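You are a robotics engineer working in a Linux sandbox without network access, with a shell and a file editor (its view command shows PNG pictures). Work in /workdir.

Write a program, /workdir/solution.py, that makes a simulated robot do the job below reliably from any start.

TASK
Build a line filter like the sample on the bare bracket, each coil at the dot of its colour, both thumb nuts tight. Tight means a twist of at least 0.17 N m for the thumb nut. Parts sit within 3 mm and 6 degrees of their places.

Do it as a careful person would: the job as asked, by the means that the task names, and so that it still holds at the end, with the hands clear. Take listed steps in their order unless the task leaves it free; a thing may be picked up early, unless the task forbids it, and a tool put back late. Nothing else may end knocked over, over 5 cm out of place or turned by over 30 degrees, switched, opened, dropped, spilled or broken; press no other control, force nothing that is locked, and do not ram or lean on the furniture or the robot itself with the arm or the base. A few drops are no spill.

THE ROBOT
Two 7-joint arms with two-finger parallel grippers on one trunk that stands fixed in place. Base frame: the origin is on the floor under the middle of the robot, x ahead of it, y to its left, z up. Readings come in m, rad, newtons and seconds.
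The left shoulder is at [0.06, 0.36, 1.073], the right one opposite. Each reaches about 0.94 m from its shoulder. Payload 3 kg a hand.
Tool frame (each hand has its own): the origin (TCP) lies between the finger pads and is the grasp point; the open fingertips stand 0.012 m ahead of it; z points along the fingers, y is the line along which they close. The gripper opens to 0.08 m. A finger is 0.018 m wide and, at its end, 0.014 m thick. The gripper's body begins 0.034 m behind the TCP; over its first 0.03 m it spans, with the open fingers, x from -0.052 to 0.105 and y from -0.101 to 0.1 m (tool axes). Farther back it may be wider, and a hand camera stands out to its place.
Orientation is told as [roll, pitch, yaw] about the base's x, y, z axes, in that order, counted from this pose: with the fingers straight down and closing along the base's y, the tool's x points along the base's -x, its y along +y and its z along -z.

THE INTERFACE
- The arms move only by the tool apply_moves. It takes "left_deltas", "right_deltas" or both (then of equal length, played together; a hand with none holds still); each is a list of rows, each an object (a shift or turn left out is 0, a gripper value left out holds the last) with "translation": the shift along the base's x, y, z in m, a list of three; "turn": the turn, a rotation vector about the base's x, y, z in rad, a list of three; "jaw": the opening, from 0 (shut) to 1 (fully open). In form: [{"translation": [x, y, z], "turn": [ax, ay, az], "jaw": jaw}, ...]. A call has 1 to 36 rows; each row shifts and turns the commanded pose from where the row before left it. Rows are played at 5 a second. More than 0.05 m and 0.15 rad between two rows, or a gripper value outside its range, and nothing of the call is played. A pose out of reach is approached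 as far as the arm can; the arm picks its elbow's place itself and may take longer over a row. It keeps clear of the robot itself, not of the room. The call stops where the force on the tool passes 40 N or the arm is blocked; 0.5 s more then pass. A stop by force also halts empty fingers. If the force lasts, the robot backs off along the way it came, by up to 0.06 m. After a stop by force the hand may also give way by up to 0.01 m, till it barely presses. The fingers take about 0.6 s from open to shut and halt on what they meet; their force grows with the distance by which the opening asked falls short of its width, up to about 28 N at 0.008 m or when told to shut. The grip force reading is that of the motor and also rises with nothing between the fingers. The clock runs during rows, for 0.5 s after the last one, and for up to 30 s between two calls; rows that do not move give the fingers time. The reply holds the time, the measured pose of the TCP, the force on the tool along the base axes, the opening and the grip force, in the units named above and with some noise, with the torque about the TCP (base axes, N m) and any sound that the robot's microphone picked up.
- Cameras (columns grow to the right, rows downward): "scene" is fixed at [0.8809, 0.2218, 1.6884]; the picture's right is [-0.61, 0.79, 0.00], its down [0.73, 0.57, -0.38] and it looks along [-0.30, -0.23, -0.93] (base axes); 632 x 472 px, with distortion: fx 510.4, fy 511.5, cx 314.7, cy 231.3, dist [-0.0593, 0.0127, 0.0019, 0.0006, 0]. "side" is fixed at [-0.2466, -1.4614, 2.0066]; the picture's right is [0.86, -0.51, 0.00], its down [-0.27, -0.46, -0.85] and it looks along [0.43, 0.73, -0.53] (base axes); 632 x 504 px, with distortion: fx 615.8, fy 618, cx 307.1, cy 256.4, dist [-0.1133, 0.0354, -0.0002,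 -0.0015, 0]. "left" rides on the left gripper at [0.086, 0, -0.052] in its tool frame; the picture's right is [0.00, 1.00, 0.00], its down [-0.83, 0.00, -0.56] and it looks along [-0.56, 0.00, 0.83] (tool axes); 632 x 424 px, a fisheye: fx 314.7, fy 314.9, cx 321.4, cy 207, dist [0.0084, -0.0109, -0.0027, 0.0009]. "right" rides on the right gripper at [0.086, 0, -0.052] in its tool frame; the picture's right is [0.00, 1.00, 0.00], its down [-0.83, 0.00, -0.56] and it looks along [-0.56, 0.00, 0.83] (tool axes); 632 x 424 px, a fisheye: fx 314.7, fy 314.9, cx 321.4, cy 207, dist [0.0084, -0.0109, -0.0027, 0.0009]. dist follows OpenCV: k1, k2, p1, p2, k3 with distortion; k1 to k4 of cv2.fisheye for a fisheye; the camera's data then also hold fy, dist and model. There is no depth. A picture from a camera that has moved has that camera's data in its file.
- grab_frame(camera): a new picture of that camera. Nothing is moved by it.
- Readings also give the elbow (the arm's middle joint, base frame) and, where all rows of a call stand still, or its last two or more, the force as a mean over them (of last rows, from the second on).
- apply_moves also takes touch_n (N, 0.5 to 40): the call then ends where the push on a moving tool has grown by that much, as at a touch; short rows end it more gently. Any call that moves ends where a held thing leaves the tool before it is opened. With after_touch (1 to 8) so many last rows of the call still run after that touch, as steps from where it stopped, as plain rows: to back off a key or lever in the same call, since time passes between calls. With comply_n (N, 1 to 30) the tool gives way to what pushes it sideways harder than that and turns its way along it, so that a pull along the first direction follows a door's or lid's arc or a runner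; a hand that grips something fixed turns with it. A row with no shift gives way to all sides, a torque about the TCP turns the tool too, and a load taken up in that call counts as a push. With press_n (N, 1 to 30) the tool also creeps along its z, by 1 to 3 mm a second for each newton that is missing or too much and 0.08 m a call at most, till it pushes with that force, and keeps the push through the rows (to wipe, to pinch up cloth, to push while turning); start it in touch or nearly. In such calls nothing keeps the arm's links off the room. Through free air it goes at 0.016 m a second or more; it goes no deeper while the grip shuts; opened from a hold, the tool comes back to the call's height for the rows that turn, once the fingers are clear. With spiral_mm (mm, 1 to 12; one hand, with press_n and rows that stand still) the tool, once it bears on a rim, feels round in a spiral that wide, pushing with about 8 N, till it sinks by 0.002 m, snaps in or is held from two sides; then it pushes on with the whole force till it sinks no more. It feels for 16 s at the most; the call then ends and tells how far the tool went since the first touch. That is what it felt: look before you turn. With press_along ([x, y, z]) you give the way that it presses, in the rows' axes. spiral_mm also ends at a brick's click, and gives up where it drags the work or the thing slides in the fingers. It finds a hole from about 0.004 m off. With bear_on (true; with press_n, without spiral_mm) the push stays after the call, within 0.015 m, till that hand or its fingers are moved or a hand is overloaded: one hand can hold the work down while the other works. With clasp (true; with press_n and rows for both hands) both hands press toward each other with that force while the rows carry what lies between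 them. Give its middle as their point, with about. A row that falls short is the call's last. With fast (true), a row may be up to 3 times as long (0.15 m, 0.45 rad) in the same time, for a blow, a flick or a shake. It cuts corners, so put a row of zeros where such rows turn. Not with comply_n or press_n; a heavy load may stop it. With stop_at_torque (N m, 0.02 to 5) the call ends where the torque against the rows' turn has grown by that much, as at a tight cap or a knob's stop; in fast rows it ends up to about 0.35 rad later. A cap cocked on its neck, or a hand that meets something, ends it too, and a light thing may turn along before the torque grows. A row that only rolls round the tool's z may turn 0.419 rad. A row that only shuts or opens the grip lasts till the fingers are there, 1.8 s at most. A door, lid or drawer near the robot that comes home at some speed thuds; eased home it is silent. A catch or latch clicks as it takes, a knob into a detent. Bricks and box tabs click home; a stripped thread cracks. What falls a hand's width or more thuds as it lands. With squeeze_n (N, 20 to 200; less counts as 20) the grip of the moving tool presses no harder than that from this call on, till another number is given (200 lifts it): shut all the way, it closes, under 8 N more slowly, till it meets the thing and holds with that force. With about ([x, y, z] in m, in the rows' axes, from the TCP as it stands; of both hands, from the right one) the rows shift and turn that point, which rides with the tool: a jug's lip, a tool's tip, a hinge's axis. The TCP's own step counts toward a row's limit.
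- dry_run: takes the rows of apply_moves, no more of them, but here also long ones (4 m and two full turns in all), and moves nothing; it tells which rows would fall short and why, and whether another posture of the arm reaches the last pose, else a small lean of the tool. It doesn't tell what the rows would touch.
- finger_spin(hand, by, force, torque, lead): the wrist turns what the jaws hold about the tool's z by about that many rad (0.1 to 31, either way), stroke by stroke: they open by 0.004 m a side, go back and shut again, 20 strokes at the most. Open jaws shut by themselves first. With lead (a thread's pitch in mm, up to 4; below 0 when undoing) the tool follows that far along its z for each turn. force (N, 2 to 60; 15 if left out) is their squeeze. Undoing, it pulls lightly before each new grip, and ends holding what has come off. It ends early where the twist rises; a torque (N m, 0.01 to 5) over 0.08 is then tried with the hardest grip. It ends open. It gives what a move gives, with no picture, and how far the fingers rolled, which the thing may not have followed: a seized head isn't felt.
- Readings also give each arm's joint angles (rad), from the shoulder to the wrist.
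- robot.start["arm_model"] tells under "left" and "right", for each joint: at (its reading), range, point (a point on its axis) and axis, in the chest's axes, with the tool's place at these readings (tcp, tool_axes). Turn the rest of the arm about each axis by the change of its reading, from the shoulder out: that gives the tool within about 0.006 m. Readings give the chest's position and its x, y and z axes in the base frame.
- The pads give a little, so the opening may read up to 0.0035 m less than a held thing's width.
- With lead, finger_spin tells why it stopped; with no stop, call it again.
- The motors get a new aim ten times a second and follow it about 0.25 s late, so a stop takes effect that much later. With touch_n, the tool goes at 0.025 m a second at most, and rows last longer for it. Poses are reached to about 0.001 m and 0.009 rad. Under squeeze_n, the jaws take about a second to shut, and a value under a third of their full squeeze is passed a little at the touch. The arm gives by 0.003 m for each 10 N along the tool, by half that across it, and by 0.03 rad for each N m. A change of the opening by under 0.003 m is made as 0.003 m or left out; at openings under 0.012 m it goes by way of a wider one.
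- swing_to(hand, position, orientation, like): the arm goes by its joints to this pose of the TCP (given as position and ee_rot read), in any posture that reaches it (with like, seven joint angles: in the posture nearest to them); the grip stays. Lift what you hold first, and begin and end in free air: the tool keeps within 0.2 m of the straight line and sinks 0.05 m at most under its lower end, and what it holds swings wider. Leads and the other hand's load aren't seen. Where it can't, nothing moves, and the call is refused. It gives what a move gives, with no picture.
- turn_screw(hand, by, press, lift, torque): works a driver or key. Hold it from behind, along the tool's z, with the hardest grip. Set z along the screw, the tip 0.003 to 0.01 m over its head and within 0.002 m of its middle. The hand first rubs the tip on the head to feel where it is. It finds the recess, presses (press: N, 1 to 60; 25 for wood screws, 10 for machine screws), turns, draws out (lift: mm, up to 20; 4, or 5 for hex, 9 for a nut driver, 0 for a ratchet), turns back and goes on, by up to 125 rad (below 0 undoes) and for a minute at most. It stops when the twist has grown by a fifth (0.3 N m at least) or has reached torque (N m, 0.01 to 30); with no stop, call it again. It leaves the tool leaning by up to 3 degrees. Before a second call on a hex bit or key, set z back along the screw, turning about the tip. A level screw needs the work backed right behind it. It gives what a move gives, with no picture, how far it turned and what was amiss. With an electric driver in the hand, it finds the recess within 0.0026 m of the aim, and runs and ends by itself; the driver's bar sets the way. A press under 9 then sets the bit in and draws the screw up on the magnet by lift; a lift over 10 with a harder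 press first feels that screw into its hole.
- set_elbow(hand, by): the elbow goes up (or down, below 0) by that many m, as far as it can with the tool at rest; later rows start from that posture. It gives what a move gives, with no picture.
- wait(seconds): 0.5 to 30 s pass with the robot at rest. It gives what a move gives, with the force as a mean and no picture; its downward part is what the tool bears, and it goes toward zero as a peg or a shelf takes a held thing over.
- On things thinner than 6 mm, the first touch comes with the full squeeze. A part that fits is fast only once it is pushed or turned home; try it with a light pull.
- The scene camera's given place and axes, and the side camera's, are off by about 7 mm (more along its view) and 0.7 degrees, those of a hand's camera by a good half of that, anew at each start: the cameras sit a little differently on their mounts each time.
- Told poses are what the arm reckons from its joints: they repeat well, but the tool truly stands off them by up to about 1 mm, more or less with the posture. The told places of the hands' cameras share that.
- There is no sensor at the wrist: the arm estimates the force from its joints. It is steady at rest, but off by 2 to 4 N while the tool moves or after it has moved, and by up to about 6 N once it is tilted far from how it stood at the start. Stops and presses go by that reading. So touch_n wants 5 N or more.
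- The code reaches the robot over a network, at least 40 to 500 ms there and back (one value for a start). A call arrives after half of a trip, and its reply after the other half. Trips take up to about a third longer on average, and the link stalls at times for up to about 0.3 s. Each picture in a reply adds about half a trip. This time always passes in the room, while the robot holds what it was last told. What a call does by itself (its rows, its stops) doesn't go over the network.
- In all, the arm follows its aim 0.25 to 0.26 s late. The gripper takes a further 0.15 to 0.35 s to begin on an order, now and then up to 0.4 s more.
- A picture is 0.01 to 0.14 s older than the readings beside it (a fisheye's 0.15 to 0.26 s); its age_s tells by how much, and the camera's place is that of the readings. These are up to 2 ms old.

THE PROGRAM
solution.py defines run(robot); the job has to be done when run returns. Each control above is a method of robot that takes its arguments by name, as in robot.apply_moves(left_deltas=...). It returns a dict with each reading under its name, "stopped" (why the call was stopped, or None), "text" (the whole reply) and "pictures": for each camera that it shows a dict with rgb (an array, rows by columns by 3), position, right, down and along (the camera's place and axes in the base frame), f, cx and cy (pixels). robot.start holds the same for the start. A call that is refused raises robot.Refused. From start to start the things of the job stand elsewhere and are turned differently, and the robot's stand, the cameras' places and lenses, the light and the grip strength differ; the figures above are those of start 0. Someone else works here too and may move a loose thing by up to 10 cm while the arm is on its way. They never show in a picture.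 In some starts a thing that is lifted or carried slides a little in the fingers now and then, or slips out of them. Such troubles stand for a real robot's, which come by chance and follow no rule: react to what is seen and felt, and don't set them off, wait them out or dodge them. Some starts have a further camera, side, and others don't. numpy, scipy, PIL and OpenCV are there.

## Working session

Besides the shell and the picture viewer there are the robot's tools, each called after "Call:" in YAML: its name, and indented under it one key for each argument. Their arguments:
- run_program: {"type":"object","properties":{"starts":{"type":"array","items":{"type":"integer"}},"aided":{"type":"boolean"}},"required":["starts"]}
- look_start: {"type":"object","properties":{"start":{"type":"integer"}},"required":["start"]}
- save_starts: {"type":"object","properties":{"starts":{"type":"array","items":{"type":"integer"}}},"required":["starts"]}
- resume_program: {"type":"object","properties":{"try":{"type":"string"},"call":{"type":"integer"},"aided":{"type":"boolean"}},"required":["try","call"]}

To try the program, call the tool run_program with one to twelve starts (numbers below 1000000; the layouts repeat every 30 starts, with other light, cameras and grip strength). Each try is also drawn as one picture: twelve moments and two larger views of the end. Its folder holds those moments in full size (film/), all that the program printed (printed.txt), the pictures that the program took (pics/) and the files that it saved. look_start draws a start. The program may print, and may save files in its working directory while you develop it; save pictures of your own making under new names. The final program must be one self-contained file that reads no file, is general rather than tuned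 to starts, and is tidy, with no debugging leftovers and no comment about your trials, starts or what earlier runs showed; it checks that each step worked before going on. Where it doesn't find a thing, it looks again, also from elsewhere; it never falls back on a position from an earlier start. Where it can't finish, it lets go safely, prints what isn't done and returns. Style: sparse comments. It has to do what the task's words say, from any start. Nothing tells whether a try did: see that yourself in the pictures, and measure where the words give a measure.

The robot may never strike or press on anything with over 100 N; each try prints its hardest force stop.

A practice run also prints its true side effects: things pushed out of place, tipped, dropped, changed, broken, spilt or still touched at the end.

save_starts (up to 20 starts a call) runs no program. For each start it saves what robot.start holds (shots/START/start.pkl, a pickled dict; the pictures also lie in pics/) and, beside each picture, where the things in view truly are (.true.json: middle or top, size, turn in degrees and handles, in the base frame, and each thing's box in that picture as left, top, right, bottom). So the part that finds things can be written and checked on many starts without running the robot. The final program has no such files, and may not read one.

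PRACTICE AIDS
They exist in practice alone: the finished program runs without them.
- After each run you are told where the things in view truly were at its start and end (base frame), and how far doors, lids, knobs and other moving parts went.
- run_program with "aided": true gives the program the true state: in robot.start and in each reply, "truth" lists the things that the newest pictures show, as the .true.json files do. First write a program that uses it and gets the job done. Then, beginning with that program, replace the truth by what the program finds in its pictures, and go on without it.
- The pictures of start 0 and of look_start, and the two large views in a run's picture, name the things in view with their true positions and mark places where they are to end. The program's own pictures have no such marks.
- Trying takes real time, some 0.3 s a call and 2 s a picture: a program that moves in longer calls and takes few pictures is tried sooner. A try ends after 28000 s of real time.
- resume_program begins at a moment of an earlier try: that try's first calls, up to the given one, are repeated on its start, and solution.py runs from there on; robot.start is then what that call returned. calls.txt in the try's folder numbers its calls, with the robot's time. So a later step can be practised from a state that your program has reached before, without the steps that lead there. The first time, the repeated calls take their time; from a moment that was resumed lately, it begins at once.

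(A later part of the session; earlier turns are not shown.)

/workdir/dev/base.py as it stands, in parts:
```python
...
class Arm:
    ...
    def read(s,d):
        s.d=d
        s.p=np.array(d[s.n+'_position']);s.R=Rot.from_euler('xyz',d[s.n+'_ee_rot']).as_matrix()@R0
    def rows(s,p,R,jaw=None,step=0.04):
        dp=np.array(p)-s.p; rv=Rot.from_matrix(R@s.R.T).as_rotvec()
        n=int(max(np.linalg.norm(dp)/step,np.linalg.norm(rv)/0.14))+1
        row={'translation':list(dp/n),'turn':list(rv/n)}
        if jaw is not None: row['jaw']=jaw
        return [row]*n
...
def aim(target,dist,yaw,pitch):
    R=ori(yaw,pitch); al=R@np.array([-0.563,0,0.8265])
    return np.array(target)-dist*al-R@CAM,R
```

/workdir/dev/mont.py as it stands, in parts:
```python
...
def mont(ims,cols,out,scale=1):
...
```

View /workdir/dev/v.png

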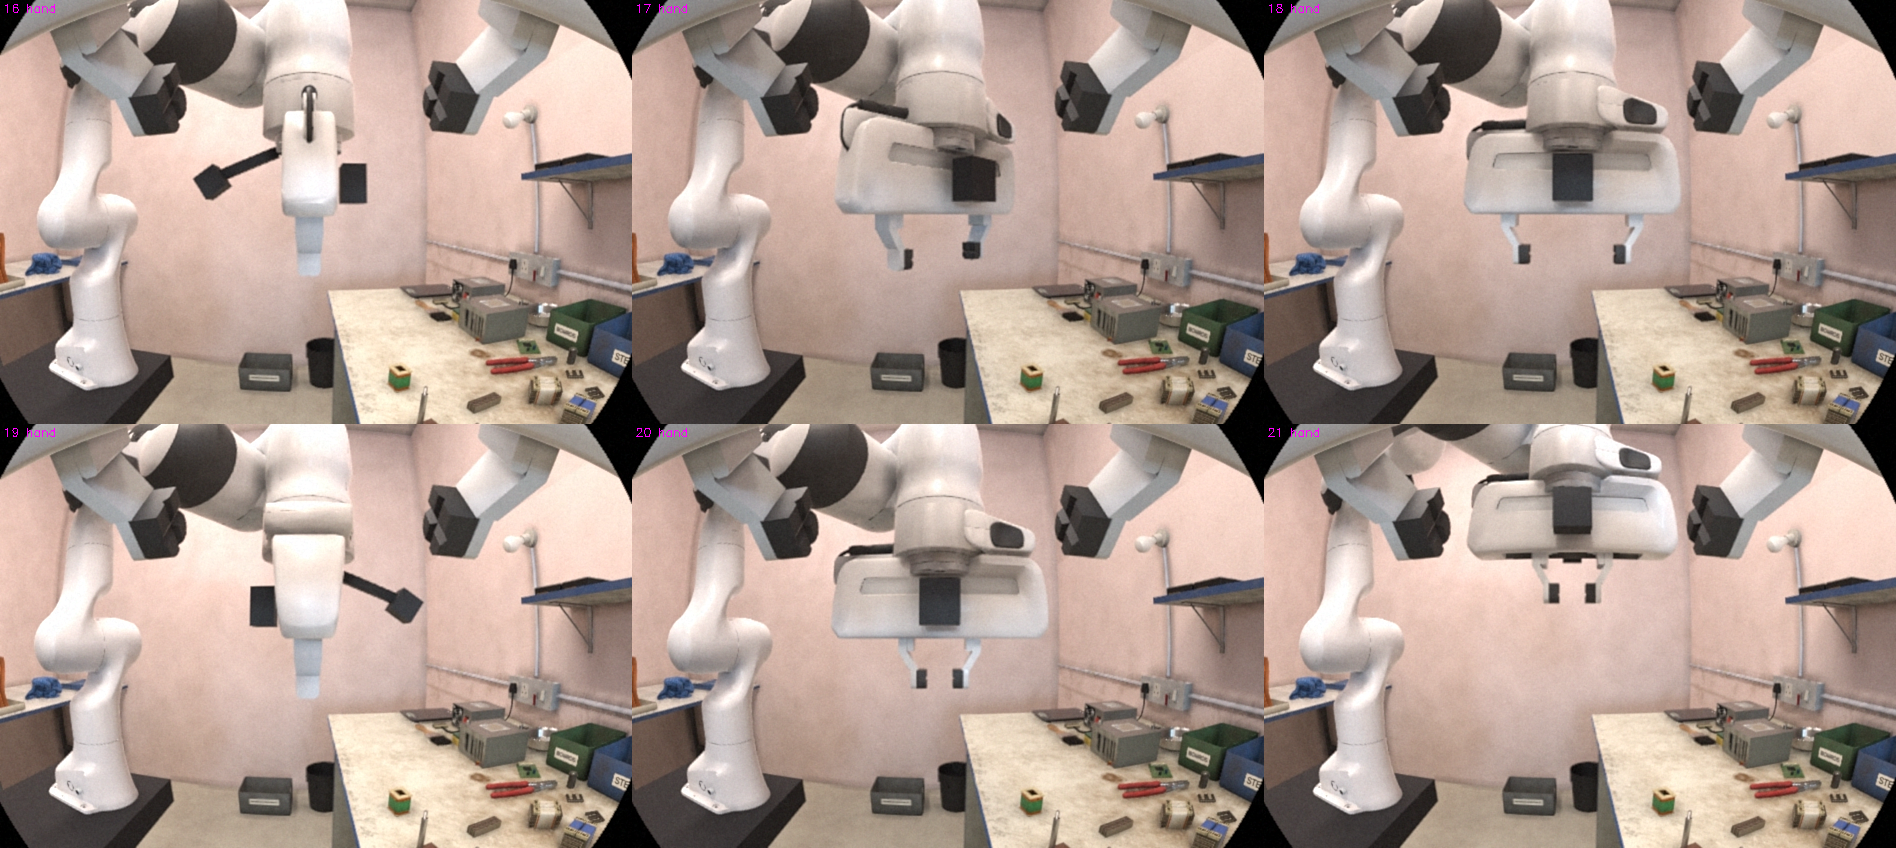

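```bash
cd /workdir; cat > dev/cam.py <<'E'
import numpy as np, cv2
from scipy.spatial.transform import Rotation as Rot
from scipy.optimize import least_squares
TABLE=0.76
class View:
    def __init__(s,pic,mount=None):
        s.rgb=pic['rgb']; s.fish=pic['model']=='fisheye'
        s.f=np.array([pic['f'],pic['fy']]); s.c=np.array([pic['cx'],pic['cy']]); s.k=np.array(pic['dist'],float)
        s.p0=np.array(pic['position'],float)
        s.R0=Rot.from_matrix(np.array([pic['right'],pic['down'],pic['along']]).T).as_matrix()
        s.set_mount(np.zeros(6) if mount is None else mount)
    def set_mount(s,m):
        s.p=s.p0+s.R0@m[:3]; s.R=s.R0@Rot.from_rotvec(m[3:6]).as_matrix()
    def project(s,P):
        q=(np.asarray(P)-s.p)@s.R; k=s.k
        if s.fish:
            r=np.hypot(q[...,0],q[...,1])+1e-12; t=np.arctan2(r,q[...,2]); u=np.minimum(t*t,2.2)
            d=q[...,:2]*(t*(1+u*(k[0]+u*(k[1]+u*(k[2]+u*k[3]))))/r)[...,None]
        else:
            x,y=np.moveaxis(q[...,:2]/np.maximum(q[...,2:],1e-3),-1,0); u=np.minimum(x*x+y*y,1.5); g=1+u*(k[0]+u*k[1])
            d=np.stack([x*g+2*k[2]*x*y+k[3]*(u+2*x*x),y*g+k[2]*(u+2*y*y)+2*k[3]*x*y],-1)
        return d*s.f+s.c
    def rays(s,uv):
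        d=(np.asarray(uv,float)-s.c)/s.f; k=s.k
        if s.fish:
            r=np.hypot(d[...,0],d[...,1])+1e-12; t=r.copy()
            for _ in range(6):
                u=t*t; t=r/(1+u*(k[0]+u*(k[1]+u*(k[2]+u*k[3]))))
            q=np.concatenate([d*(np.sin(t)/r)[...,None],np.cos(t)[...,None]],-1)
        else:
            n=cv2.undistortPoints(d.reshape(-1,1,2),np.eye(3),k).reshape(d.shape)
            q=np.concatenate([n,np.ones_like(n[...,:1])],-1); q/=np.linalg.norm(q,axis=-1,keepdims=True)
        return q@s.R.T
    def on_plane(s,uv,z):
        r=s.rays(uv); return s.p+r*((z-s.p[2])/r[...,2])[...,None]
    def plane(s,o,ax,ay,nx,ny,img=None,interp=cv2.INTER_LINEAR):
        g=np.array(o)+np.arange(nx)[None,:,None]*np.array(ax)+np.arange(ny)[:,None,None]*np.array(ay)
        uv=s.project(g).astype(np.float32)
        return cv2.remap(s.rgb if img is None else img,uv[...,0],uv[...,1],interp),uv
E
cat > dev/t1.py <<'E'
import sys; sys.path.insert(0,'/workdir/dev')
from cam import *; from base import *; from mont import mont
log=pickle.load(open('/workdir/runs/004_start0/log.pkl','rb'))
for e in log[:16:2]:
    h=e['hand'];d=e['read'];R=Rot.from_euler('xyz',d[h+'_ee_rot']).as_matrix()@R0;v=View(e['pic'])
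    print(h,np.round(R.T@(v.p-d[h+'_position'])*1000,2),np.round(Rot.from_matrix(R.T@v.R).as_euler('ZYX'),4))
def matches(va,vb,c,half=0.17,res=0.0007):
    n=int(2*half/res); o=np.array([c[0]-half,c[1]-half,TABLE])
    ims=[];ok=True
    for v in(va,vb):
        g=cv2.cvtColor(v.rgb,cv2.COLOR_RGB2GRAY).astype(np.float32)
        im,uv=v.plane(o,[res,0,0],[0,res,0],n,n,g,cv2.INTER_CUBIC)
        ref=np.percentile(im[im>0],70)
        good=(im>0.6*ref)&(im<253)&(uv[...,0]>5)&(uv[...,0]<626)&(uv[...,1]>5)&(uv[...,1]<300)
        ok=ok&good
        im=np.log(np.maximum(im,5)); ims.append(cv2.GaussianBlur(im,(0,0),1.0)-cv2.GaussianBlur(im,(0,0),5))
    w=18;m=22
    ok=cv2.erode(ok.astype(np.uint8),np.ones((2*w+11,2*w+11)))
    out=[]
    for i in range(w+m,n-w-m,18):
        for j in range(w+m,n-w-m,18):
            if not ok[i,j]: continue
            r=cv2.matchTemplate(ims[1][i-w-m:i+w+m+1,j-w-m:j+w+m+1],ims[0][i-w:i+w+1,j-w:j+w+1],cv2.TM_CCOEFF_NORMED)
            _,mx,_,(x,y)=cv2.minMaxLoc(r)
            if mx<0.55 or not(0<x<2*m and 0<y<2*m): continue
            dx=(r[y,x-1]-r[y,x+1])/(2*(r[y,x-1]+r[y,x+1]-2*mx)); dy=(r[y-1,x]-r[y+1,x])/(2*(r[y-1,x]+r[y+1,x]-2*mx))
            out.append([*va.project(o+res*np.array([j,i,0])),*vb.project(o+res*np.array([j+x-m+dx,i+y-m+dy,0])),mx])
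    return np.array(out).reshape(-1,5)
def calib(V,c,freez=True,verbose=True):
    x=np.zeros(7)
    for it in range(2):
        M=[(a,b,matches(V[a],V[b],c)) for a in range(len(V)) for b in range(a+1,len(V))]
        def f(x):
            for v in V: v.set_mount(x[:6])
            z=TABLE+(x[6] if freez else 0)
            return np.concatenate([(V[a].on_plane(m[:,:2],z)-V[b].on_plane(m[:,2:4],z))[:,:2].ravel() for a,b,m in M if len(m)]+[x*0.01])*1000
        r=least_squares(f,x,loss='cauchy',f_scale=0.5,x_scale=1e-3);x=r.x;e=f(x)
        if verbose: print([len(m) for _,_,m in M],np.round(x*1000,2),np.median(abs(e)))
    if verbose:
        z=TABLE+(x[6] if freez else 0)
        for a,b,m in M[:len(V)-1]:
            if len(m): d=(V[a].on_plane(m[:,:2],z)-V[b].on_plane(m[:,2:4],z))[:,:2]*1000; print(a,b,np.round(np.median(d,0),2),np.round(np.median(abs(d-np.median(d,0)),0),2))
    return x
if __name__=='__main__':
  for k,c in((0,[0.70,0.32]),(8,[0.68,-0.08])):
    t=time.time();V=[View(e['pic']) for e in log[k:k+8]]
    calib(V,c);print(time.time()-t)
    print(np.round(calib(V,c,False,False)*1000,2))
    print(np.round(calib([V[i] for i in(0,3,6)],c,False,False)*1000,2))
    print(np.round(calib([V[i] for i in(1,2,5,4)],c,False,False)*1000,2))
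E
python3 dev/t1.py
```

```text
left [ 86.97  -0.15 -51.75] [ 1.5716e+00  6.0000e-04 -5.9560e-01]
left [ 86.74   0.29 -52.32] [ 1.5711e+00  2.0000e-04 -5.9580e-01]
left [ 86.92  -0.16 -52.25] [ 1.5713e+00 -7.0000e-04 -5.9680e-01]
left [ 86.5   -0.54 -52.26] [ 1.5699e+00  3.0000e-04 -5.9720e-01]
right [ 87.89  -0.34 -52.18] [ 1.5704e+00 -7.0000e-04 -5.9690e-01]
right [ 87.13   0.81 -52.59] [ 1.5709e+00  2.0000e-04 -5.9580e-01]
right [ 87.65  -0.11 -52.72] [ 1.571e+00 -4.000e-04 -5.967e-01]
right [ 86.67  -1.55 -53.04] [ 1.5713e+00  7.0000e-04 -5.9820e-01]
[239, 224, 176, 249, 224, 208, 226, 252, 211, 246, 283, 269, 293, 229, 229, 243, 230, 253, 179, 212, 199, 218, 230, 217, 228, 286, 292, 283] [ 0.6  -2.12  4.65 -2.4  -4.11 -0.19  1.2 ] 0.12958392586992495
[237, 221, 168, 241, 219, 204, 220, 256, 205, 234, 278, 262, 288, 219, 214, 236, 223, 248, 167, 202, 184, 208, 219, 200, 216, 281, 287, 279] [ 0.65 -2.12  4.71 -2.4  -4.27 -0.22  1.19] 0.1309463722965476
0 1 [-0.04  0.27] [0.05 0.05]
0 2 [-0.12  0.16] [0.07 0.07]
0 3 [-0.09 -0.08] [0.07 0.07]
0 4 [-0.15  0.09] [0.09 0.11]
0 5 [-0.37  0.04] [0.06 0.05]
0 6 [-0.04  0.03] [0.05 0.05]
0 7 [-0.04  0.11] [0.08 0.06]
5.052809238433838
[ 0.63 -1.5   7.58  1.19 -4.2  -0.15  0.  ]
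[ 0.73 -2.55  0.35 -2.89 -4.44 -7.52  0.  ]
[ 0.68 -1.84  8.78  0.04 -4.87  2.44  0.  ]
[109, 91, 113, 90, 86, 73, 101, 91, 100, 75, 85, 71, 101, 101, 64, 61, 49, 79, 72, 81, 70, 85, 56, 58, 62, 98, 63, 49] [-1.62  4.3   5.67  3.11  2.14  1.31  1.26] 0.19171735066850215
[110, 91, 114, 91, 83, 74, 102, 92, 102, 75, 85, 69, 99, 104, 74, 64, 57, 77, 75, 81, 73, 87, 66, 65, 70, 94, 59, 51] [-1.62  4.28  5.77  3.04  2.17  1.35  1.24] 0.1842041897507085
0 1 [ 0.07 -0.27] [0.06 0.08]
0 2 [-0.1   0.01] [0.12 0.14]
0 3 [-0.   -0.16] [0.07 0.13]
0 4 [-0.3  -0.14] [0.1  0.14]
0 5 [ 0.01 -0.4 ] [0.14 0.13]
0 6 [-0.1  -0.05] [0.14 0.12]
0 7 [-0.17 -0.32] [0.12 0.16]
3.617638349533081
[-1.11  4.89  5.27  6.44  0.3   6.03  0.  ]
[-2.14  3.56  3.51  1.38  3.81  3.73  0.  ]
[-1.35  4.08  9.31  3.75  1.48  5.63  0.  ]
```

```bash
cd /workdir; cat > dev/t2.py <<'E'
import sys; sys.path.insert(0,'/workdir/dev')
from cam import *; from base import *; from mont import mont
np.set_printoptions(suppress=True,linewidth=150)
log=pickle.load(open('/workdir/runs/004_start0/log.pkl','rb'))
for k in (0,8):
  A=[];B=[]
  for e in log[k:k+8]:
    h=e['hand'];d=e['read'];R=Rot.from_euler('xyz',d[h+'_ee_rot']).as_matrix()@R0;v=View(e['pic'])
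    print(h,d[h+'_ee_rot'],np.round(R.T@(v.p-d[h+'_position'])*1000,2),np.round(Rot.from_matrix(R.T@v.R).as_euler('ZYX'),4))
    A.append(np.hstack([R,np.eye(3)]));B.append(v.p-d[h+'_position'])
  x=np.linalg.lstsq(np.vstack(A),np.hstack(B),rcond=None)[0];print(x*1000,np.round((np.vstack(A)@x-np.hstack(B))*1000,2))
for s in range(0,12):
    d=pickle.load(open(f'/workdir/shots/{s}/start.pkl','rb'));o=[]
    for h in('left','right'):
        R=Rot.from_euler('xyz',d[h+'_ee_rot']).as_matrix()@R0;v=View(d['pictures'][h])
        o+=[np.round(R.T@(v.p-d[h+'_position'])*1000,1),np.round(Rot.from_matrix(R.T@v.R).as_euler('ZYX'),3),v.f,v.c]
    print(*o)
E
python3 dev/t2.py
```

```text
left [-0.002, 0.57, -0.001] [ 86.97  -0.15 -51.75] [ 1.5716  0.0006 -0.5956]
left [-0.002, 0.002, 0.0] [ 87.01  -0.5  -52.43] [ 1.5707 -0.0001 -0.5969]
left [0.002, 0.101, 0.897] [ 86.74   0.29 -52.32] [ 1.5711  0.0002 -0.5958]
left [-0.002, 0.398, 1.498] [ 86.47   0.37 -52.17] [ 1.5707  0.0007 -0.5963]
left [0.0, 0.3, 0.002] [ 86.92  -0.16 -52.25] [ 1.5713 -0.0007 -0.5968]
left [0.002, 0.099, -0.903] [ 86.56  -0.35 -52.2 ] [ 1.5697 -0.0015 -0.5979]
left [-0.002, 0.398, -1.499] [ 86.5   -0.54 -52.26] [ 1.5699  0.0003 -0.5972]
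left [0.005, -0.293, 0.0] [ 86.87  -0.44 -52.74] [ 1.5702  0.     -0.5975]
[ 86.37321174  -0.11646481 -52.08193192  -0.52417639  -0.10206117   0.24114634] [ 0.16 -0.07  0.2   0.11  0.29 -0.1   0.01 -0.09 -0.03 -0.03 -0.08  0.13 -0.05 -0.05 -0.08 -0.24 -0.09  0.1  -0.1  -0.12  0.03  0.14  0.22 -0.24]
right [0.003, 0.525, 0.0] [ 87.89  -0.34 -52.18] [ 1.5704 -0.0007 -0.5969]
right [-0.003, 0.002, 0.005] [ 87.71  -0.02 -52.72] [ 1.5711 -0.0016 -0.5971]
right [-0.002, 0.096, 0.892] [ 87.13   0.81 -52.59] [ 1.5709  0.0002 -0.5958]
right [0.005, 0.402, 1.505] [ 86.75   1.17 -52.76] [ 1.5704 -0.0005 -0.5963]
right [-0.007, 0.302, -0.002] [ 87.65  -0.11 -52.72] [ 1.571  -0.0004 -0.5967]
right [0.005, 0.101, -0.899] [ 86.97  -1.1  -52.91] [ 1.5697  0.0001 -0.5979]
right [0.003, 0.395, -1.497] [ 86.67  -1.55 -53.04] [ 1.5713  0.0007 -0.5982]
right [-0.002, -0.3, -0.002] [ 87.04  -0.2  -53.3 ] [ 1.5692  0.0004 -0.5967]
[ 86.19635415  -0.12134979 -51.89246911  -1.29594842  -0.06743163   1.04595423] [ 0.03  0.16 -0.05  0.21 -0.16  0.21 -0.03  0.01  0.26  0.    0.01  0.03 -0.16 -0.09 -0.17 -0.11  0.02 -0.04  0.13  0.04 -0.19 -0.08  0.01 -0.05]
[ 86.7  -0.4 -52.3] [ 1.571 -0.    -0.598] [314.7 314.9] [321.4 207. ] [ 87.4  -0.2 -52.9] [ 1.57   0.001 -0.596] [314.7 314.9] [321.4 207. ]
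[ 87.3   0.7 -52.3] [ 1.571  0.    -0.597] [314.7 314.9] [321.4 207. ] [ 86.9   1.3 -53.2] [ 1.572  0.001 -0.598] [314.7 314.9] [321.4 207. ]
[ 86.2  -0.2 -52.2] [ 1.57   0.    -0.597] [314.7 314.9] [321.4 207. ] [ 85.6  -0.5 -53.1] [ 1.571  0.001 -0.597] [314.7 314.9] [321.4 207. ]
[ 86.3  -0.1 -52.2] [ 1.571  0.    -0.599] [314.7 314.9] [321.4 207. ] [ 86.4  -0.8 -52.9] [ 1.571 -0.    -0.598] [314.7 314.9] [321.4 207. ]
[ 86.6  -0.3 -52.5] [ 1.572 -0.001 -0.596] [314.7 314.9] [321.4 207. ] [ 86.4  -1.4 -52.8] [ 1.57  -0.    -0.598] [314.7 314.9] [321.4 207. ]
[ 85.8   0.2 -52. ] [ 1.571  0.001 -0.598] [314.7 314.9] [321.4 207. ] [ 85.1   0.  -52.6] [ 1.57   0.001 -0.598] [314.7 314.9] [321.4 207. ]
[ 86.7  -0.6 -52.3] [ 1.572 -0.001 -0.598] [314.7 314.9] [321.4 207. ] [ 87.1  -1.3 -53.1] [ 1.571 -0.001 -0.598] [314.7 314.9] [321.4 207. ]
[ 86.3   0.4 -52.4] [ 1.57  -0.001 -0.597] [314.7 314.9] [321.4 207. ] [ 85.9   1.1 -52.9] [ 1.57  -0.001 -0.597] [314.7 314.9] [321.4 207. ]
[ 86.4  -0.3 -52.2] [ 1.571  0.    -0.596] [314.7 314.9] [321.4 207. ] [ 87.8  -1.3 -52. ] [ 1.571  0.001 -0.598] [314.7 314.9] [321.4 207. ]
[ 86.5  -0.5 -52.3] [ 1.571 -0.    -0.598] [314.7 314.9] [321.4 207. ] [ 87.3  -0.8 -52.7] [ 1.572 -0.    -0.598] [314.7 314.9] [321.4 207. ]
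[ 85.9   0.4 -52.4] [ 1.572  0.001 -0.596] [314.7 314.9] [321.4 207. ] [ 84.9   0.2 -53.2] [ 1.573  0.001 -0.596] [314.7 314.9] [321.4 207. ]
[ 86.3   0.3 -52.2] [ 1.571 -0.001 -0.597] [314.7 314.9] [321.4 207. ] [ 85.4   0.7 -52.9] [ 1.571 -0.001 -0.597] [314.7 314.9] [321.4 207. ]
```

```bash
cd /workdir; cat > dev/ortho.py <<'E'
import sys,pickle; sys.path.insert(0,'/workdir/dev')
from cam import *; from mont import mont
np.set_printoptions(suppress=True,linewidth=150)
M0={'left':np.array([0.65,-2.12,4.71,-2.4,-4.27,-0.22])/1000,'right':np.array([-1.62,4.28,5.77,3.04,2.17,1.35])/1000}
def ortho(v,c,ax,ay,w,h,res,grid=10):
    ax=np.array(ax,float);ay=np.array(ay,float)
    nx,ny=int(w/res),int(h/res)
    im,_=v.plane(np.array(c)-(ax*w/2+ay*h/2)/1000,ax*res/1000,ay*res/1000,nx,ny,interp=cv2.INTER_CUBIC)
    im=np.ascontiguousarray(im[...,::-1])
    for x in range(-200,200,grid):
        for y in range(-200,200,grid):
            px,py=int(round((x+w/2)/res)),int(round((y+h/2)/res))
            cv2.circle(im,(px,py),2 if x==y==0 else 1,(255,255,0),-1)
    return im
def top(v,c,yaw,w,h,res,grid=10):
    a=np.radians(yaw);return ortho(v,c,[np.cos(a),np.sin(a),0],[np.sin(a),-np.cos(a),0],w,h,res,grid)
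E
cat > dev/t3.py <<'E'
from ortho import *
log=pickle.load(open('/workdir/runs/003_start0/log.pkl','rb'))
V=[View(g['pictures'][list(g['pictures'])[0]],M0[list(g['pictures'])[0]]) for _,_,g in log]
l2=pickle.load(open('/workdir/runs/004_start0/log.pkl','rb'))
W=[View(e['pic'],M0[e['hand']]) for e in l2]
ims=[top(V[1],[0.668,0.128,0.771],106,170,100,0.2),top(V[2],[0.668,0.128,0.771],106,170,100,0.2),
ortho(W[16],[0.5,0.12,1.11],[1,0,0],[0,0,-1],255,150,0.3),ortho(W[18],[0.5,0.12,1.11],[1,0,0],[0,0,-1],255,150,0.3),
top(V[3],[0.793,0.064,0.769],-114,170,70,0.2),ortho(V[8],[0.811,-0.15,0.82],[0,-1,0],[0,0,-1],170,130,0.2)]
mont(ims,2,'/workdir/dev/v.png')
E
cd dev; python3 t3.py
```

```text
(no output)
```

View /workdir/dev/v.png

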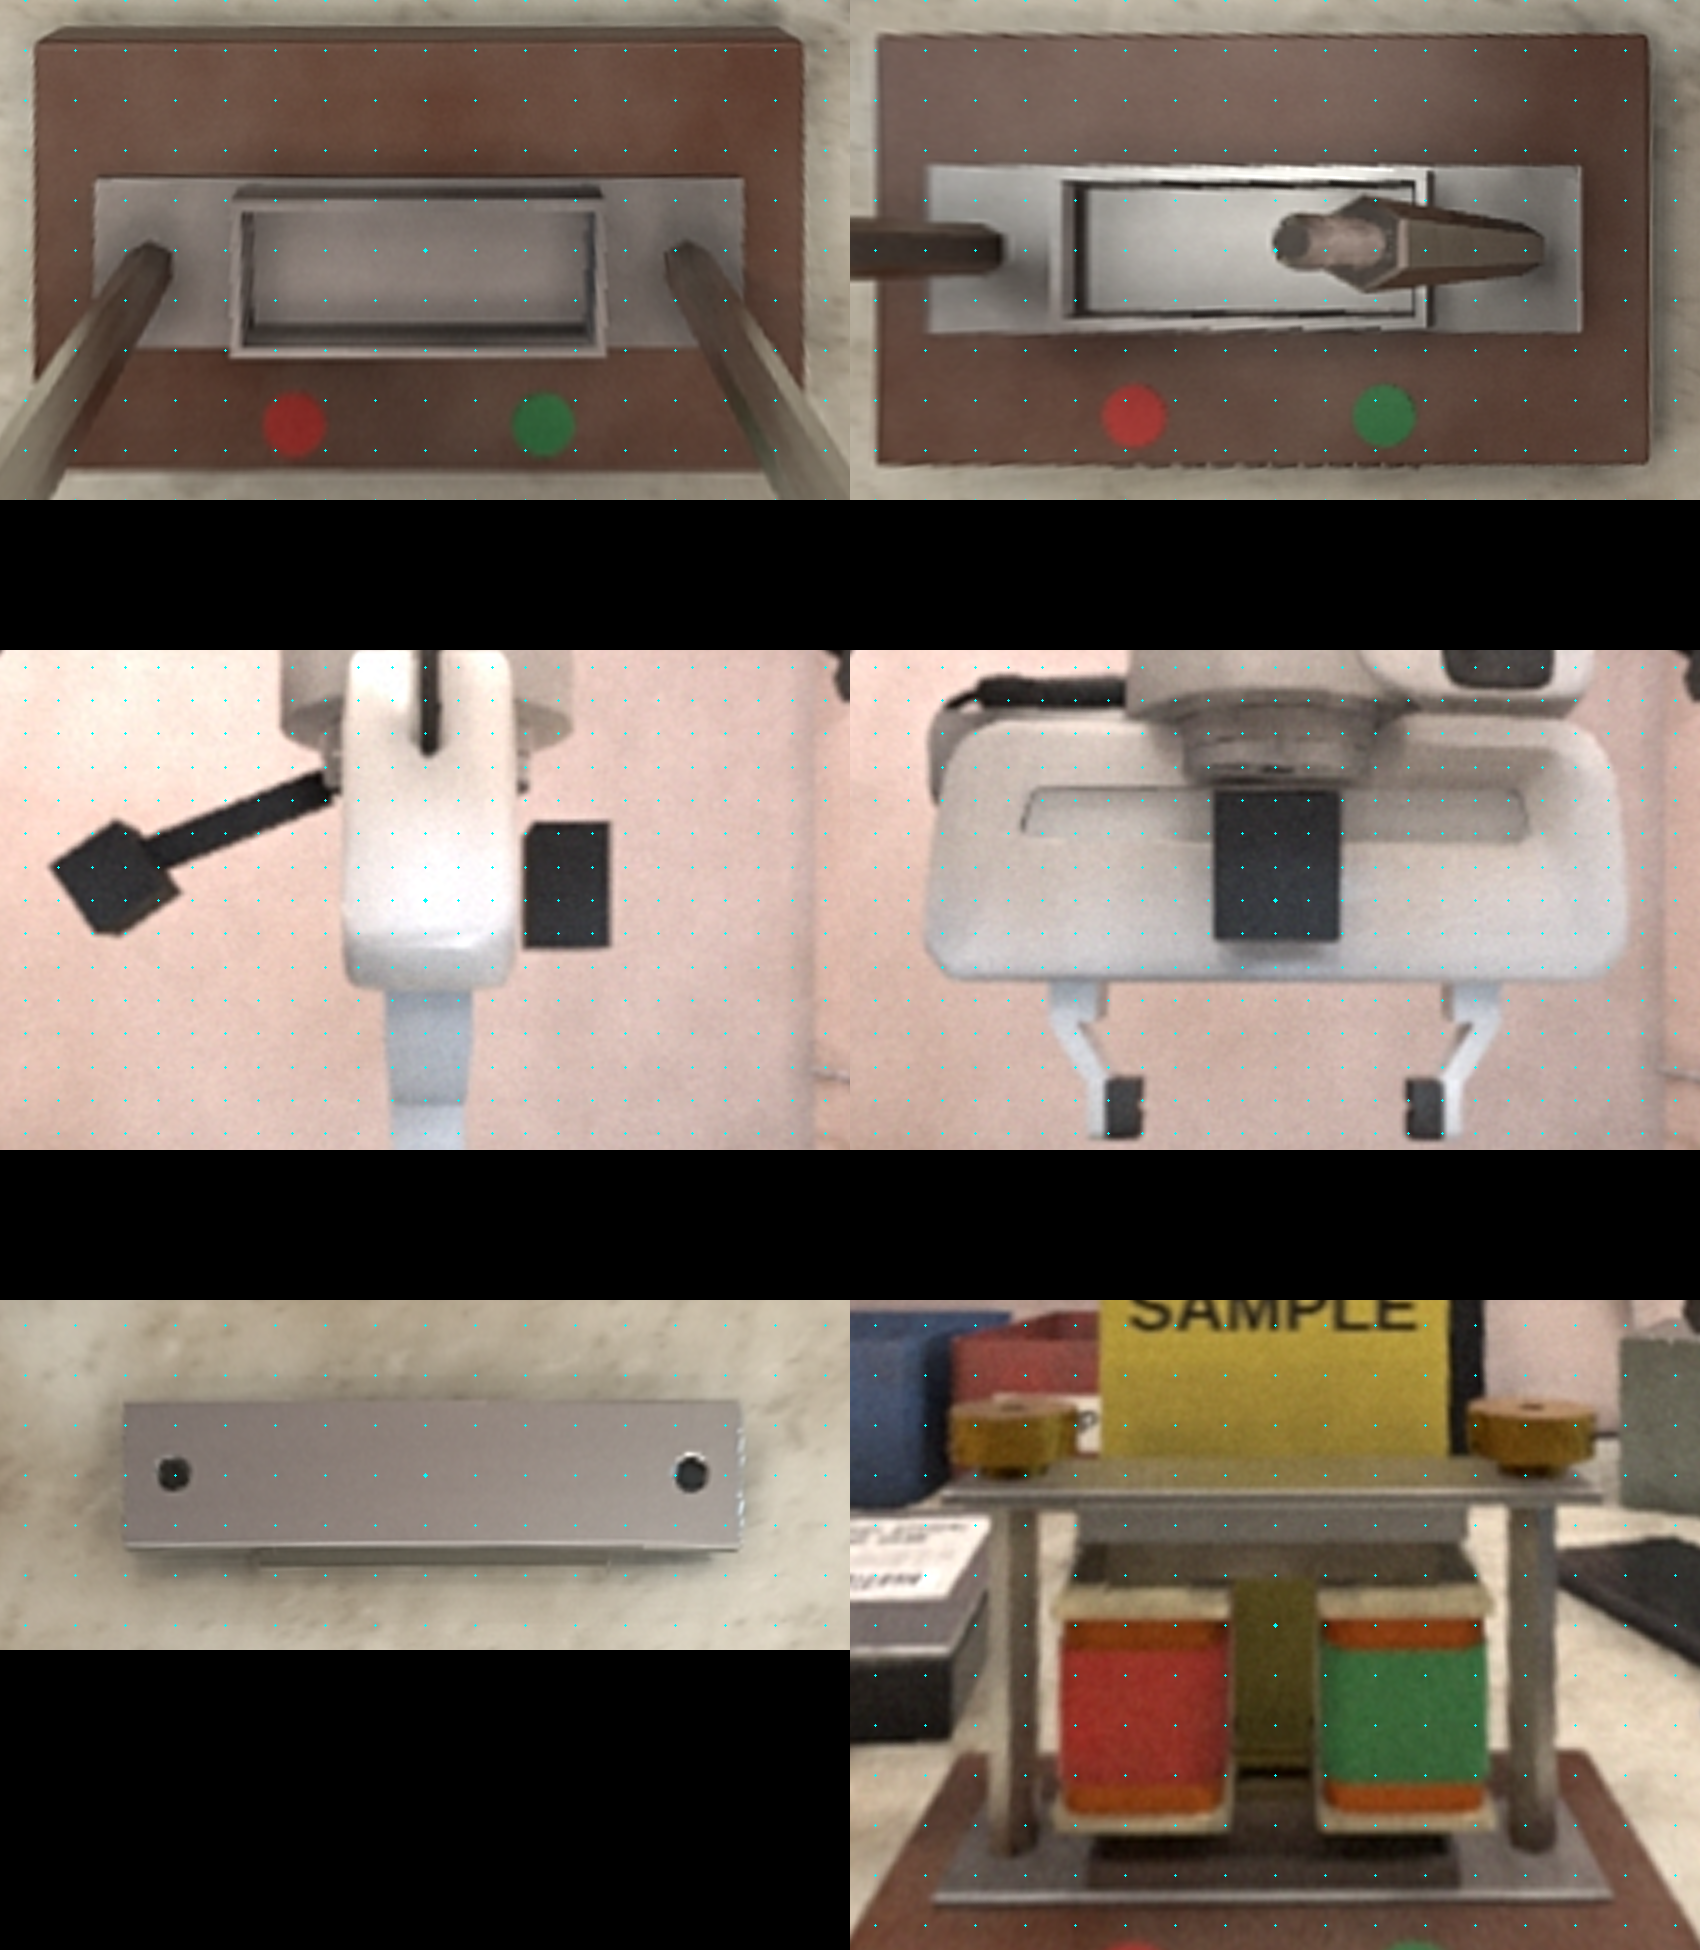

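```bash
cd /workdir; cat > solution.py <<'E'
import sys; sys.path.insert(0,'/workdir/dev')
from base import *
def both(robot,L,R,pl,pr):
    a=L.rows(*pl,step=0.048);b=R.rows(*pr,step=0.048);n=max(len(a),len(b))
    sc=lambda r:[{k:list(np.array(v)*len(r)/n) for k,v in r[0].items()}]*n
    d=robot.apply_moves(left_deltas=sc(a)+[{}],right_deltas=sc(b)+[{}]);L.read(d);R.read(d)
    if d['stopped'] or np.linalg.norm(L.p-pl[0])>0.003 or np.linalg.norm(R.p-pr[0])>0.003: print('short',pl[0],pr[0],L.p,R.p,d['stopped'])
    return d
def run(robot):
    log=[]
    L=Arm(robot,'left',log);R=Arm(robot,'right',log)
    for yaw,pitch,dist,x,dy in((0,0.3,0.32,0.72,0),(0,-0.3,0.36,0.72,0),(0,0,0.28,0.80,0),(1.4,0.55,0.30,0.70,0),(1.4,0.0,0.28,0.70,0.03),(0,0.15,0.27,0.66,0),(-1.4,0.0,0.28,0.70,-0.03),(-1.4,0.55,0.30,0.70,0)):
        d=both(robot,L,R,aim([x,0.29+dy,0.76],dist,yaw,pitch),aim([x,-0.08+dy,0.76],dist,yaw,pitch))
        for A in(L,R):
            g=robot.grab_frame(camera=A.n)
            log.append(dict(tag='cal',hand=A.n,read=d,pic=g['pictures'][A.n],truth=g.get('truth')))
    pickle.dump(log,open('log.pkl','wb'))
E
```

```text
(no output)
```

Call:
run_program:
  starts: [0,2,7,10,13,22]
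  aided: true

```text
start 0: the program ran to its end; ended at 30 s after 24 calls; force stops 0; side effects: none; picture: runs/005_start0/film.png
truly, at the start (base frame, m): filter bracket middle [0.668, 0.128, 0.81], turned 106.0 degrees; laminated core middle [0.703, -0.052, 0.788], turned -56.0 degrees; laminated yoke middle [0.796, 0.231, 0.767], turned 10.0 degrees; clamp strap middle [0.793, 0.064, 0.764], turned -114.0 degrees; red filter coil middle [0.629, -0.015, 0.78], turned 44.0 degrees; green filter coil middle [0.669, 0.342, 0.78], turned 13.0 degrees; thumb nut middle [0.627, -0.082, 0.766], turned 76.0 degrees; thumb nut middle [0.638, -0.168, 0.766], turned 42.0 degrees; sample filter middle [0.811, -0.15, 0.827], turned -89.0 degrees
truly, at the end (base frame, m): filter bracket middle [0.668, 0.128, 0.81], turned 106.0 degrees; laminated core middle [0.703, -0.052, 0.788], turned -56.0 degrees; laminated yoke middle [0.796, 0.231, 0.767], turned 10.0 degrees; clamp strap middle [0.793, 0.064, 0.764], turned -114.0 degrees; red filter coil middle [0.629, -0.015, 0.78], turned 44.0 degrees; green filter coil middle [0.669, 0.342, 0.78], turned 13.0 degrees; thumb nut middle [0.627, -0.082, 0.766], turned 76.0 degrees; thumb nut middle [0.638, -0.168, 0.766], turned 42.0 degrees; sample filter middle [0.811, -0.15, 0.827], turned -89.0 degrees; choke core middle [0.906, 0.203, 0.778], turned -125.0 degrees; copper coil middle [0.902, 0.19, 0.778], turned -125.0 degrees; copper coil middle [0.916, 0.211, 0.778], turned -125.0 degrees; steel yoke middle [0.931, 0.185, 0.778], turned -125.0 degrees; copper coil middle [0.915, 0.121, 0.778], turned -70.0 degrees; pliers middle [0.954, 0.322, 0.768], turned -15.0 degrees; flat screwdriver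 middle [0.983, -0.12, 0.772], turned 5.0 degrees

start 2: the program ran to its end; ended at 25 s after 24 calls; force stops 0; side effects: none; picture: runs/005_start2/film.png
truly, at the start (base frame, m): filter bracket middle [0.623, 0.17, 0.81], turned -178.0 degrees; laminated core middle [0.652, 0.306, 0.788], turned -150.0 degrees; laminated yoke middle [0.671, -0.02, 0.767], turned -64.0 degrees; clamp strap middle [0.749, 0.127, 0.764], turned -92.0 degrees; red filter coil middle [0.648, 0.065, 0.78], turned -43.0 degrees; green filter coil middle [0.721, 0.408, 0.78], turned 156.0 degrees; thumb nut middle [0.573, -0.087, 0.766], turned -99.0 degrees; thumb nut middle [0.585, 0.041, 0.766], turned -92.0 degrees; sample filter middle [0.76, -0.085, 0.827], turned -90.0 degrees
truly, at the end (base frame, m): filter bracket middle [0.623, 0.17, 0.81], turned -178.0 degrees; laminated core middle [0.652, 0.306, 0.788], turned -150.0 degrees; laminated yoke middle [0.671, -0.02, 0.767], turned -64.0 degrees; clamp strap middle [0.749, 0.127, 0.764], turned -92.0 degrees; red filter coil middle [0.648, 0.065, 0.78], turned -43.0 degrees; green filter coil middle [0.721, 0.408, 0.78], turned 156.0 degrees; thumb nut middle [0.573, -0.087, 0.766], turned -99.0 degrees; thumb nut middle [0.585, 0.041, 0.766], turned -92.0 degrees; sample filter middle [0.76, -0.085, 0.827], turned -90.0 degrees; copper coil middle [0.852, 0.24, 0.778], turned -125.0 degrees; choke core middle [0.856, 0.253, 0.778], turned -125.0 degrees; copper coil middle [0.866, 0.261, 0.778], turned -125.0 degrees; steel yoke middle [0.881, 0.235, 0.778], turned -125.0 degrees; copper coil middle [0.865, 0.171, 0.778], turned -70.0 degrees; choke core middle [0.865, 0.158, 0.778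], turned -70.0 degrees; copper coil middle [0.873, 0.148, 0.778], turned -70.0 degrees

start 7: the program ran to its end; ended at 23 s after 24 calls; force stops 0; side effects: none; picture: runs/005_start7/film.png
truly, at the start (base frame, m): filter bracket middle [0.679, 0.054, 0.81], turned -97.0 degrees; laminated core middle [0.745, 0.179, 0.788], turned 24.0 degrees; laminated yoke middle [0.69, -0.22, 0.767], turned 18.0 degrees; clamp strap middle [0.807, 0.054, 0.764], turned 84.0 degrees; red filter coil middle [0.712, -0.096, 0.78], turned -78.0 degrees; green filter coil middle [0.639, 0.294, 0.78], turned -92.0 degrees; thumb nut middle [0.635, -0.163, 0.766], turned -54.0 degrees; thumb nut middle [0.653, -0.076, 0.766], turned 27.0 degrees; choke core middle [0.906, 0.153, 0.778], turned -125.0 degrees; copper coil middle [0.902, 0.14, 0.778], turned -125.0 degrees; copper coil middle [0.916, 0.161, 0.778], turned -125.0 degrees; copper coil middle [0.915, 0.071, 0.778], turned -70.0 degrees; steel yoke middle [0.931, 0.135, 0.778], turned -125.0 degrees; choke core middle [0.915, 0.058, 0.778], turned -70.0 degrees; sample filter middle [0.81, -0.185, 0.827], turned -90.0 degrees; copper coil middle [0.923, 0.048, 0.778], turned -70.0 degrees
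truly, at the end (base frame, m): filter bracket middle [0.679, 0.054, 0.81], turned -97.0 degrees; laminated core middle [0.745, 0.179, 0.788], turned 24.0 degrees; laminated yoke middle [0.69, -0.22, 0.767], turned 18.0 degrees; clamp strap middle [0.807, 0.054, 0.764], turned 84.0 degrees; red filter coil middle [0.712, -0.096, 0.78], turned -78.0 degrees; green filter coil middle [0.639, 0.294, 0.78], turned -92.0 degrees; thumb nut middle [0.635, -0.163, 0.766], turned -54.0 degrees; thumb nut middle [0.653, -0.076, 0.766], turned 27.0 degrees; sample filter middle [0.81, -0.185, 0.827], turned -90.0 degrees; choke core middle [0.906, 0.153, 0.778], turned -125.0 degrees; copper coil middle [0.902, 0.14, 0.778], turned -125.0 degrees; copper coil middle [0.916, 0.161, 0.778], turned -125.0 degrees; pliers middle [0.954, 0.272, 0.768], turned -15.0 degrees; hard disk middle [0.95, -0.055, 0.773], turned -84.0 degrees; steel yoke middle [0.931, 0.135, 0.778], turned -125.0 degrees; flat screwdriver middle [0.983, -0.17, 0.772], turned 5.0 degrees

start 10: the program ran to its end; ended at 20 s after 24 calls; force stops 0; side effects: none; picture: runs/005_start10/film.png
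truly, at the start (base frame, m): filter bracket middle [0.773, 0.008, 0.81], turned -83.0 degrees; laminated core middle [0.676, 0.201, 0.788], turned 84.0 degrees; laminated yoke middle [0.799, -0.119, 0.767], turned 142.0 degrees; clamp strap middle [0.755, 0.215, 0.764], turned -98.0 degrees; red filter coil middle [0.712, -0.118, 0.78], turned -71.0 degrees; green filter coil middle [0.834, 0.199, 0.78], turned -148.0 degrees; thumb nut middle [0.692, -0.209, 0.766], turned 20.0 degrees; thumb nut middle [0.879, -0.1, 0.766], turned -63.0 degrees; choke core middle [0.956, 0.103, 0.778], turned -125.0 degrees; copper coil middle [0.952, 0.09, 0.778], turned -125.0 degrees; copper coil middle [0.966, 0.111, 0.778], turned -125.0 degrees; copper coil middle [0.965, 0.021, 0.778], turned -70.0 degrees; steel yoke middle [0.981, 0.085, 0.778], turned -125.0 degrees; choke core middle [0.965, 0.008, 0.778], turned -70.0 degrees; copper coil middle [0.973, -0.002, 0.778], turned -70.0 degrees
truly, at the end (base frame, m): filter bracket middle [0.773, 0.008, 0.81], turned -83.0 degrees; laminated core middle [0.676, 0.201, 0.788], turned 84.0 degrees; laminated yoke middle [0.799, -0.119, 0.767], turned 142.0 degrees; clamp strap middle [0.755, 0.215, 0.764], turned -98.0 degrees; red filter coil middle [0.712, -0.118, 0.78], turned -71.0 degrees; green filter coil middle [0.834, 0.199, 0.78], turned -148.0 degrees; thumb nut middle [0.692, -0.209, 0.766], turned 20.0 degrees; thumb nut middle [0.879, -0.1, 0.766], turned -63.0 degrees; sample filter middle [0.86, -0.235, 0.827], turned -90.0 degrees; choke core middle [0.965, 0.008, 0.778], turned -70.0 degrees; copper coil middle [0.973, -0.002, 0.778], turned -70.0 degrees; copper coil middle [0.965, 0.021, 0.778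], turned -70.0 degrees; choke core middle [0.956, 0.103, 0.778], turned -125.0 degrees; pliers middle [1.004, 0.222, 0.768], turned -15.0 degrees; copper coil middle [0.952, 0.09, 0.778], turned -125.0 degrees; hard disk middle [1.0, -0.105, 0.773], turned -84.0 degrees

start 13: the program ran to its end; ended at 28 s after 24 calls; force stops 0; side effects: none; picture: runs/005_start13/film.png
truly, at the start (base frame, m): filter bracket middle [0.72, 0.21, 0.81], turned 68.0 degrees; laminated core middle [0.884, 0.12, 0.788], turned -89.0 degrees; laminated yoke middle [0.756, -0.098, 0.767], turned 65.0 degrees; clamp strap middle [0.865, 0.233, 0.764], turned -75.0 degrees; red filter coil middle [0.682, 0.062, 0.78], turned -54.0 degrees; green filter coil middle [0.824, 0.342, 0.78], turned 60.0 degrees; thumb nut middle [0.674, -0.003, 0.766], turned -117.0 degrees; thumb nut middle [0.761, -0.02, 0.766], turned -46.0 degrees; sample filter middle [0.86, -0.035, 0.827], turned -90.0 degrees
truly, at the end (base frame, m): filter bracket middle [0.72, 0.21, 0.81], turned 68.0 degrees; laminated core middle [0.884, 0.12, 0.788], turned -89.0 degrees; laminated yoke middle [0.756, -0.098, 0.767], turned 65.0 degrees; clamp strap middle [0.865, 0.233, 0.764], turned -75.0 degrees; red filter coil middle [0.682, 0.062, 0.78], turned -54.0 degrees; green filter coil middle [0.824, 0.342, 0.78], turned 60.0 degrees; thumb nut middle [0.674, -0.003, 0.766], turned -117.0 degrees; thumb nut middle [0.761, -0.02, 0.766], turned -46.0 degrees; sample filter middle [0.86, -0.035, 0.827], turned -90.0 degrees; copper coil middle [0.952, 0.29, 0.778], turned -125.0 degrees; choke core middle [0.956, 0.303, 0.778], turned -125.0 degrees; copper coil middle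 [0.965, 0.221, 0.778], turned -70.0 degrees; choke core middle [0.965, 0.208, 0.778], turned -70.0 degrees; copper coil middle [0.966, 0.311, 0.778], turned -125.0 degrees; copper coil middle [0.973, 0.198, 0.778], turned -70.0 degrees; steel yoke middle [0.981, 0.285, 0.778], turned -125.0 degrees

start 22: the program ran to its end; ended at 27 s after 24 calls; force stops 0; side effects: none; picture: runs/005_start22/film.png
truly, at the start (base frame, m): filter bracket middle [0.747, 0.044, 0.81], turned 95.0 degrees; laminated core middle [0.732, 0.312, 0.788], turned -72.0 degrees; laminated yoke middle [0.765, -0.243, 0.767], turned 177.0 degrees; clamp strap middle [0.884, 0.028, 0.764], turned -173.0 degrees; red filter coil middle [0.755, -0.09, 0.78], turned -90.0 degrees; green filter coil middle [0.779, 0.196, 0.78], turned 3.0 degrees; thumb nut middle [0.722, -0.141, 0.766], turned -117.0 degrees; thumb nut middle [0.791, -0.18, 0.766], turned -7.0 degrees
truly, at the end (base frame, m): filter bracket middle [0.747, 0.044, 0.81], turned 95.0 degrees; laminated core middle [0.732, 0.312, 0.788], turned -72.0 degrees; laminated yoke middle [0.765, -0.243, 0.767], turned 177.0 degrees; clamp strap middle [0.884, 0.028, 0.764], turned -173.0 degrees; red filter coil middle [0.755, -0.09, 0.78], turned -90.0 degrees; green filter coil middle [0.779, 0.196, 0.78], turned 3.0 degrees; thumb nut middle [0.722, -0.141, 0.766], turned -117.0 degrees; thumb nut middle [0.791, -0.18, 0.766], turned -7.0 degrees; sample filter middle [0.887, -0.117, 0.827], turned -109.0 degrees; choke core middle [1.006, 0.153, 0.778], turned -125.0 degrees; copper coil middle [1.002, 0.14, 0.778], turned -125.0 degrees; copper coil middle [1.016, 0.161, 0.778], turned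 -125.0 degrees; pliers middle [1.054, 0.272, 0.768], turned -15.0 degrees; steel yoke middle [1.031, 0.135, 0.778], turned -125.0 degrees; choke core middle [1.015, 0.058, 0.778], turned -70.0 degrees; hard disk middle [1.05, -0.055, 0.773], turned -84.0 degrees
```

```bash
cd /workdir; ls -l --time-style=full-iso runs/*/log.pkl
```

```text
-rw-r--r-- 1 agent agent  7298183 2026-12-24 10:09:42.232599789 +0000 runs/003_start0/log.pkl
-rw-r--r-- 1 agent agent 17823219 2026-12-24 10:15:17.104584750 +0000 runs/004_start0/log.pkl
-rw-r--r-- 1 agent agent 12941321 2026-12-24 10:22:38.168564942 +0000 runs/005_start0/log.pkl
-rw-r--r-- 1 agent agent 12938956 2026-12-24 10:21:56.376566819 +0000 runs/005_start10/log.pkl
-rw-r--r-- 1 agent agent 12938363 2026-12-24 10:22:03.836566484 +0000 runs/005_start13/log.pkl
-rw-r--r-- 1 agent agent 12941639 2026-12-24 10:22:34.172565122 +0000 runs/005_start2/log.pkl
-rw-r--r-- 1 agent agent 12937773 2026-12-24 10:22:02.504566544 +0000 runs/005_start22/log.pkl
-rw-r--r-- 1 agent agent 12942312 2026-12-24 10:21:59.940566659 +0000 runs/005_start7/log.pkl
```

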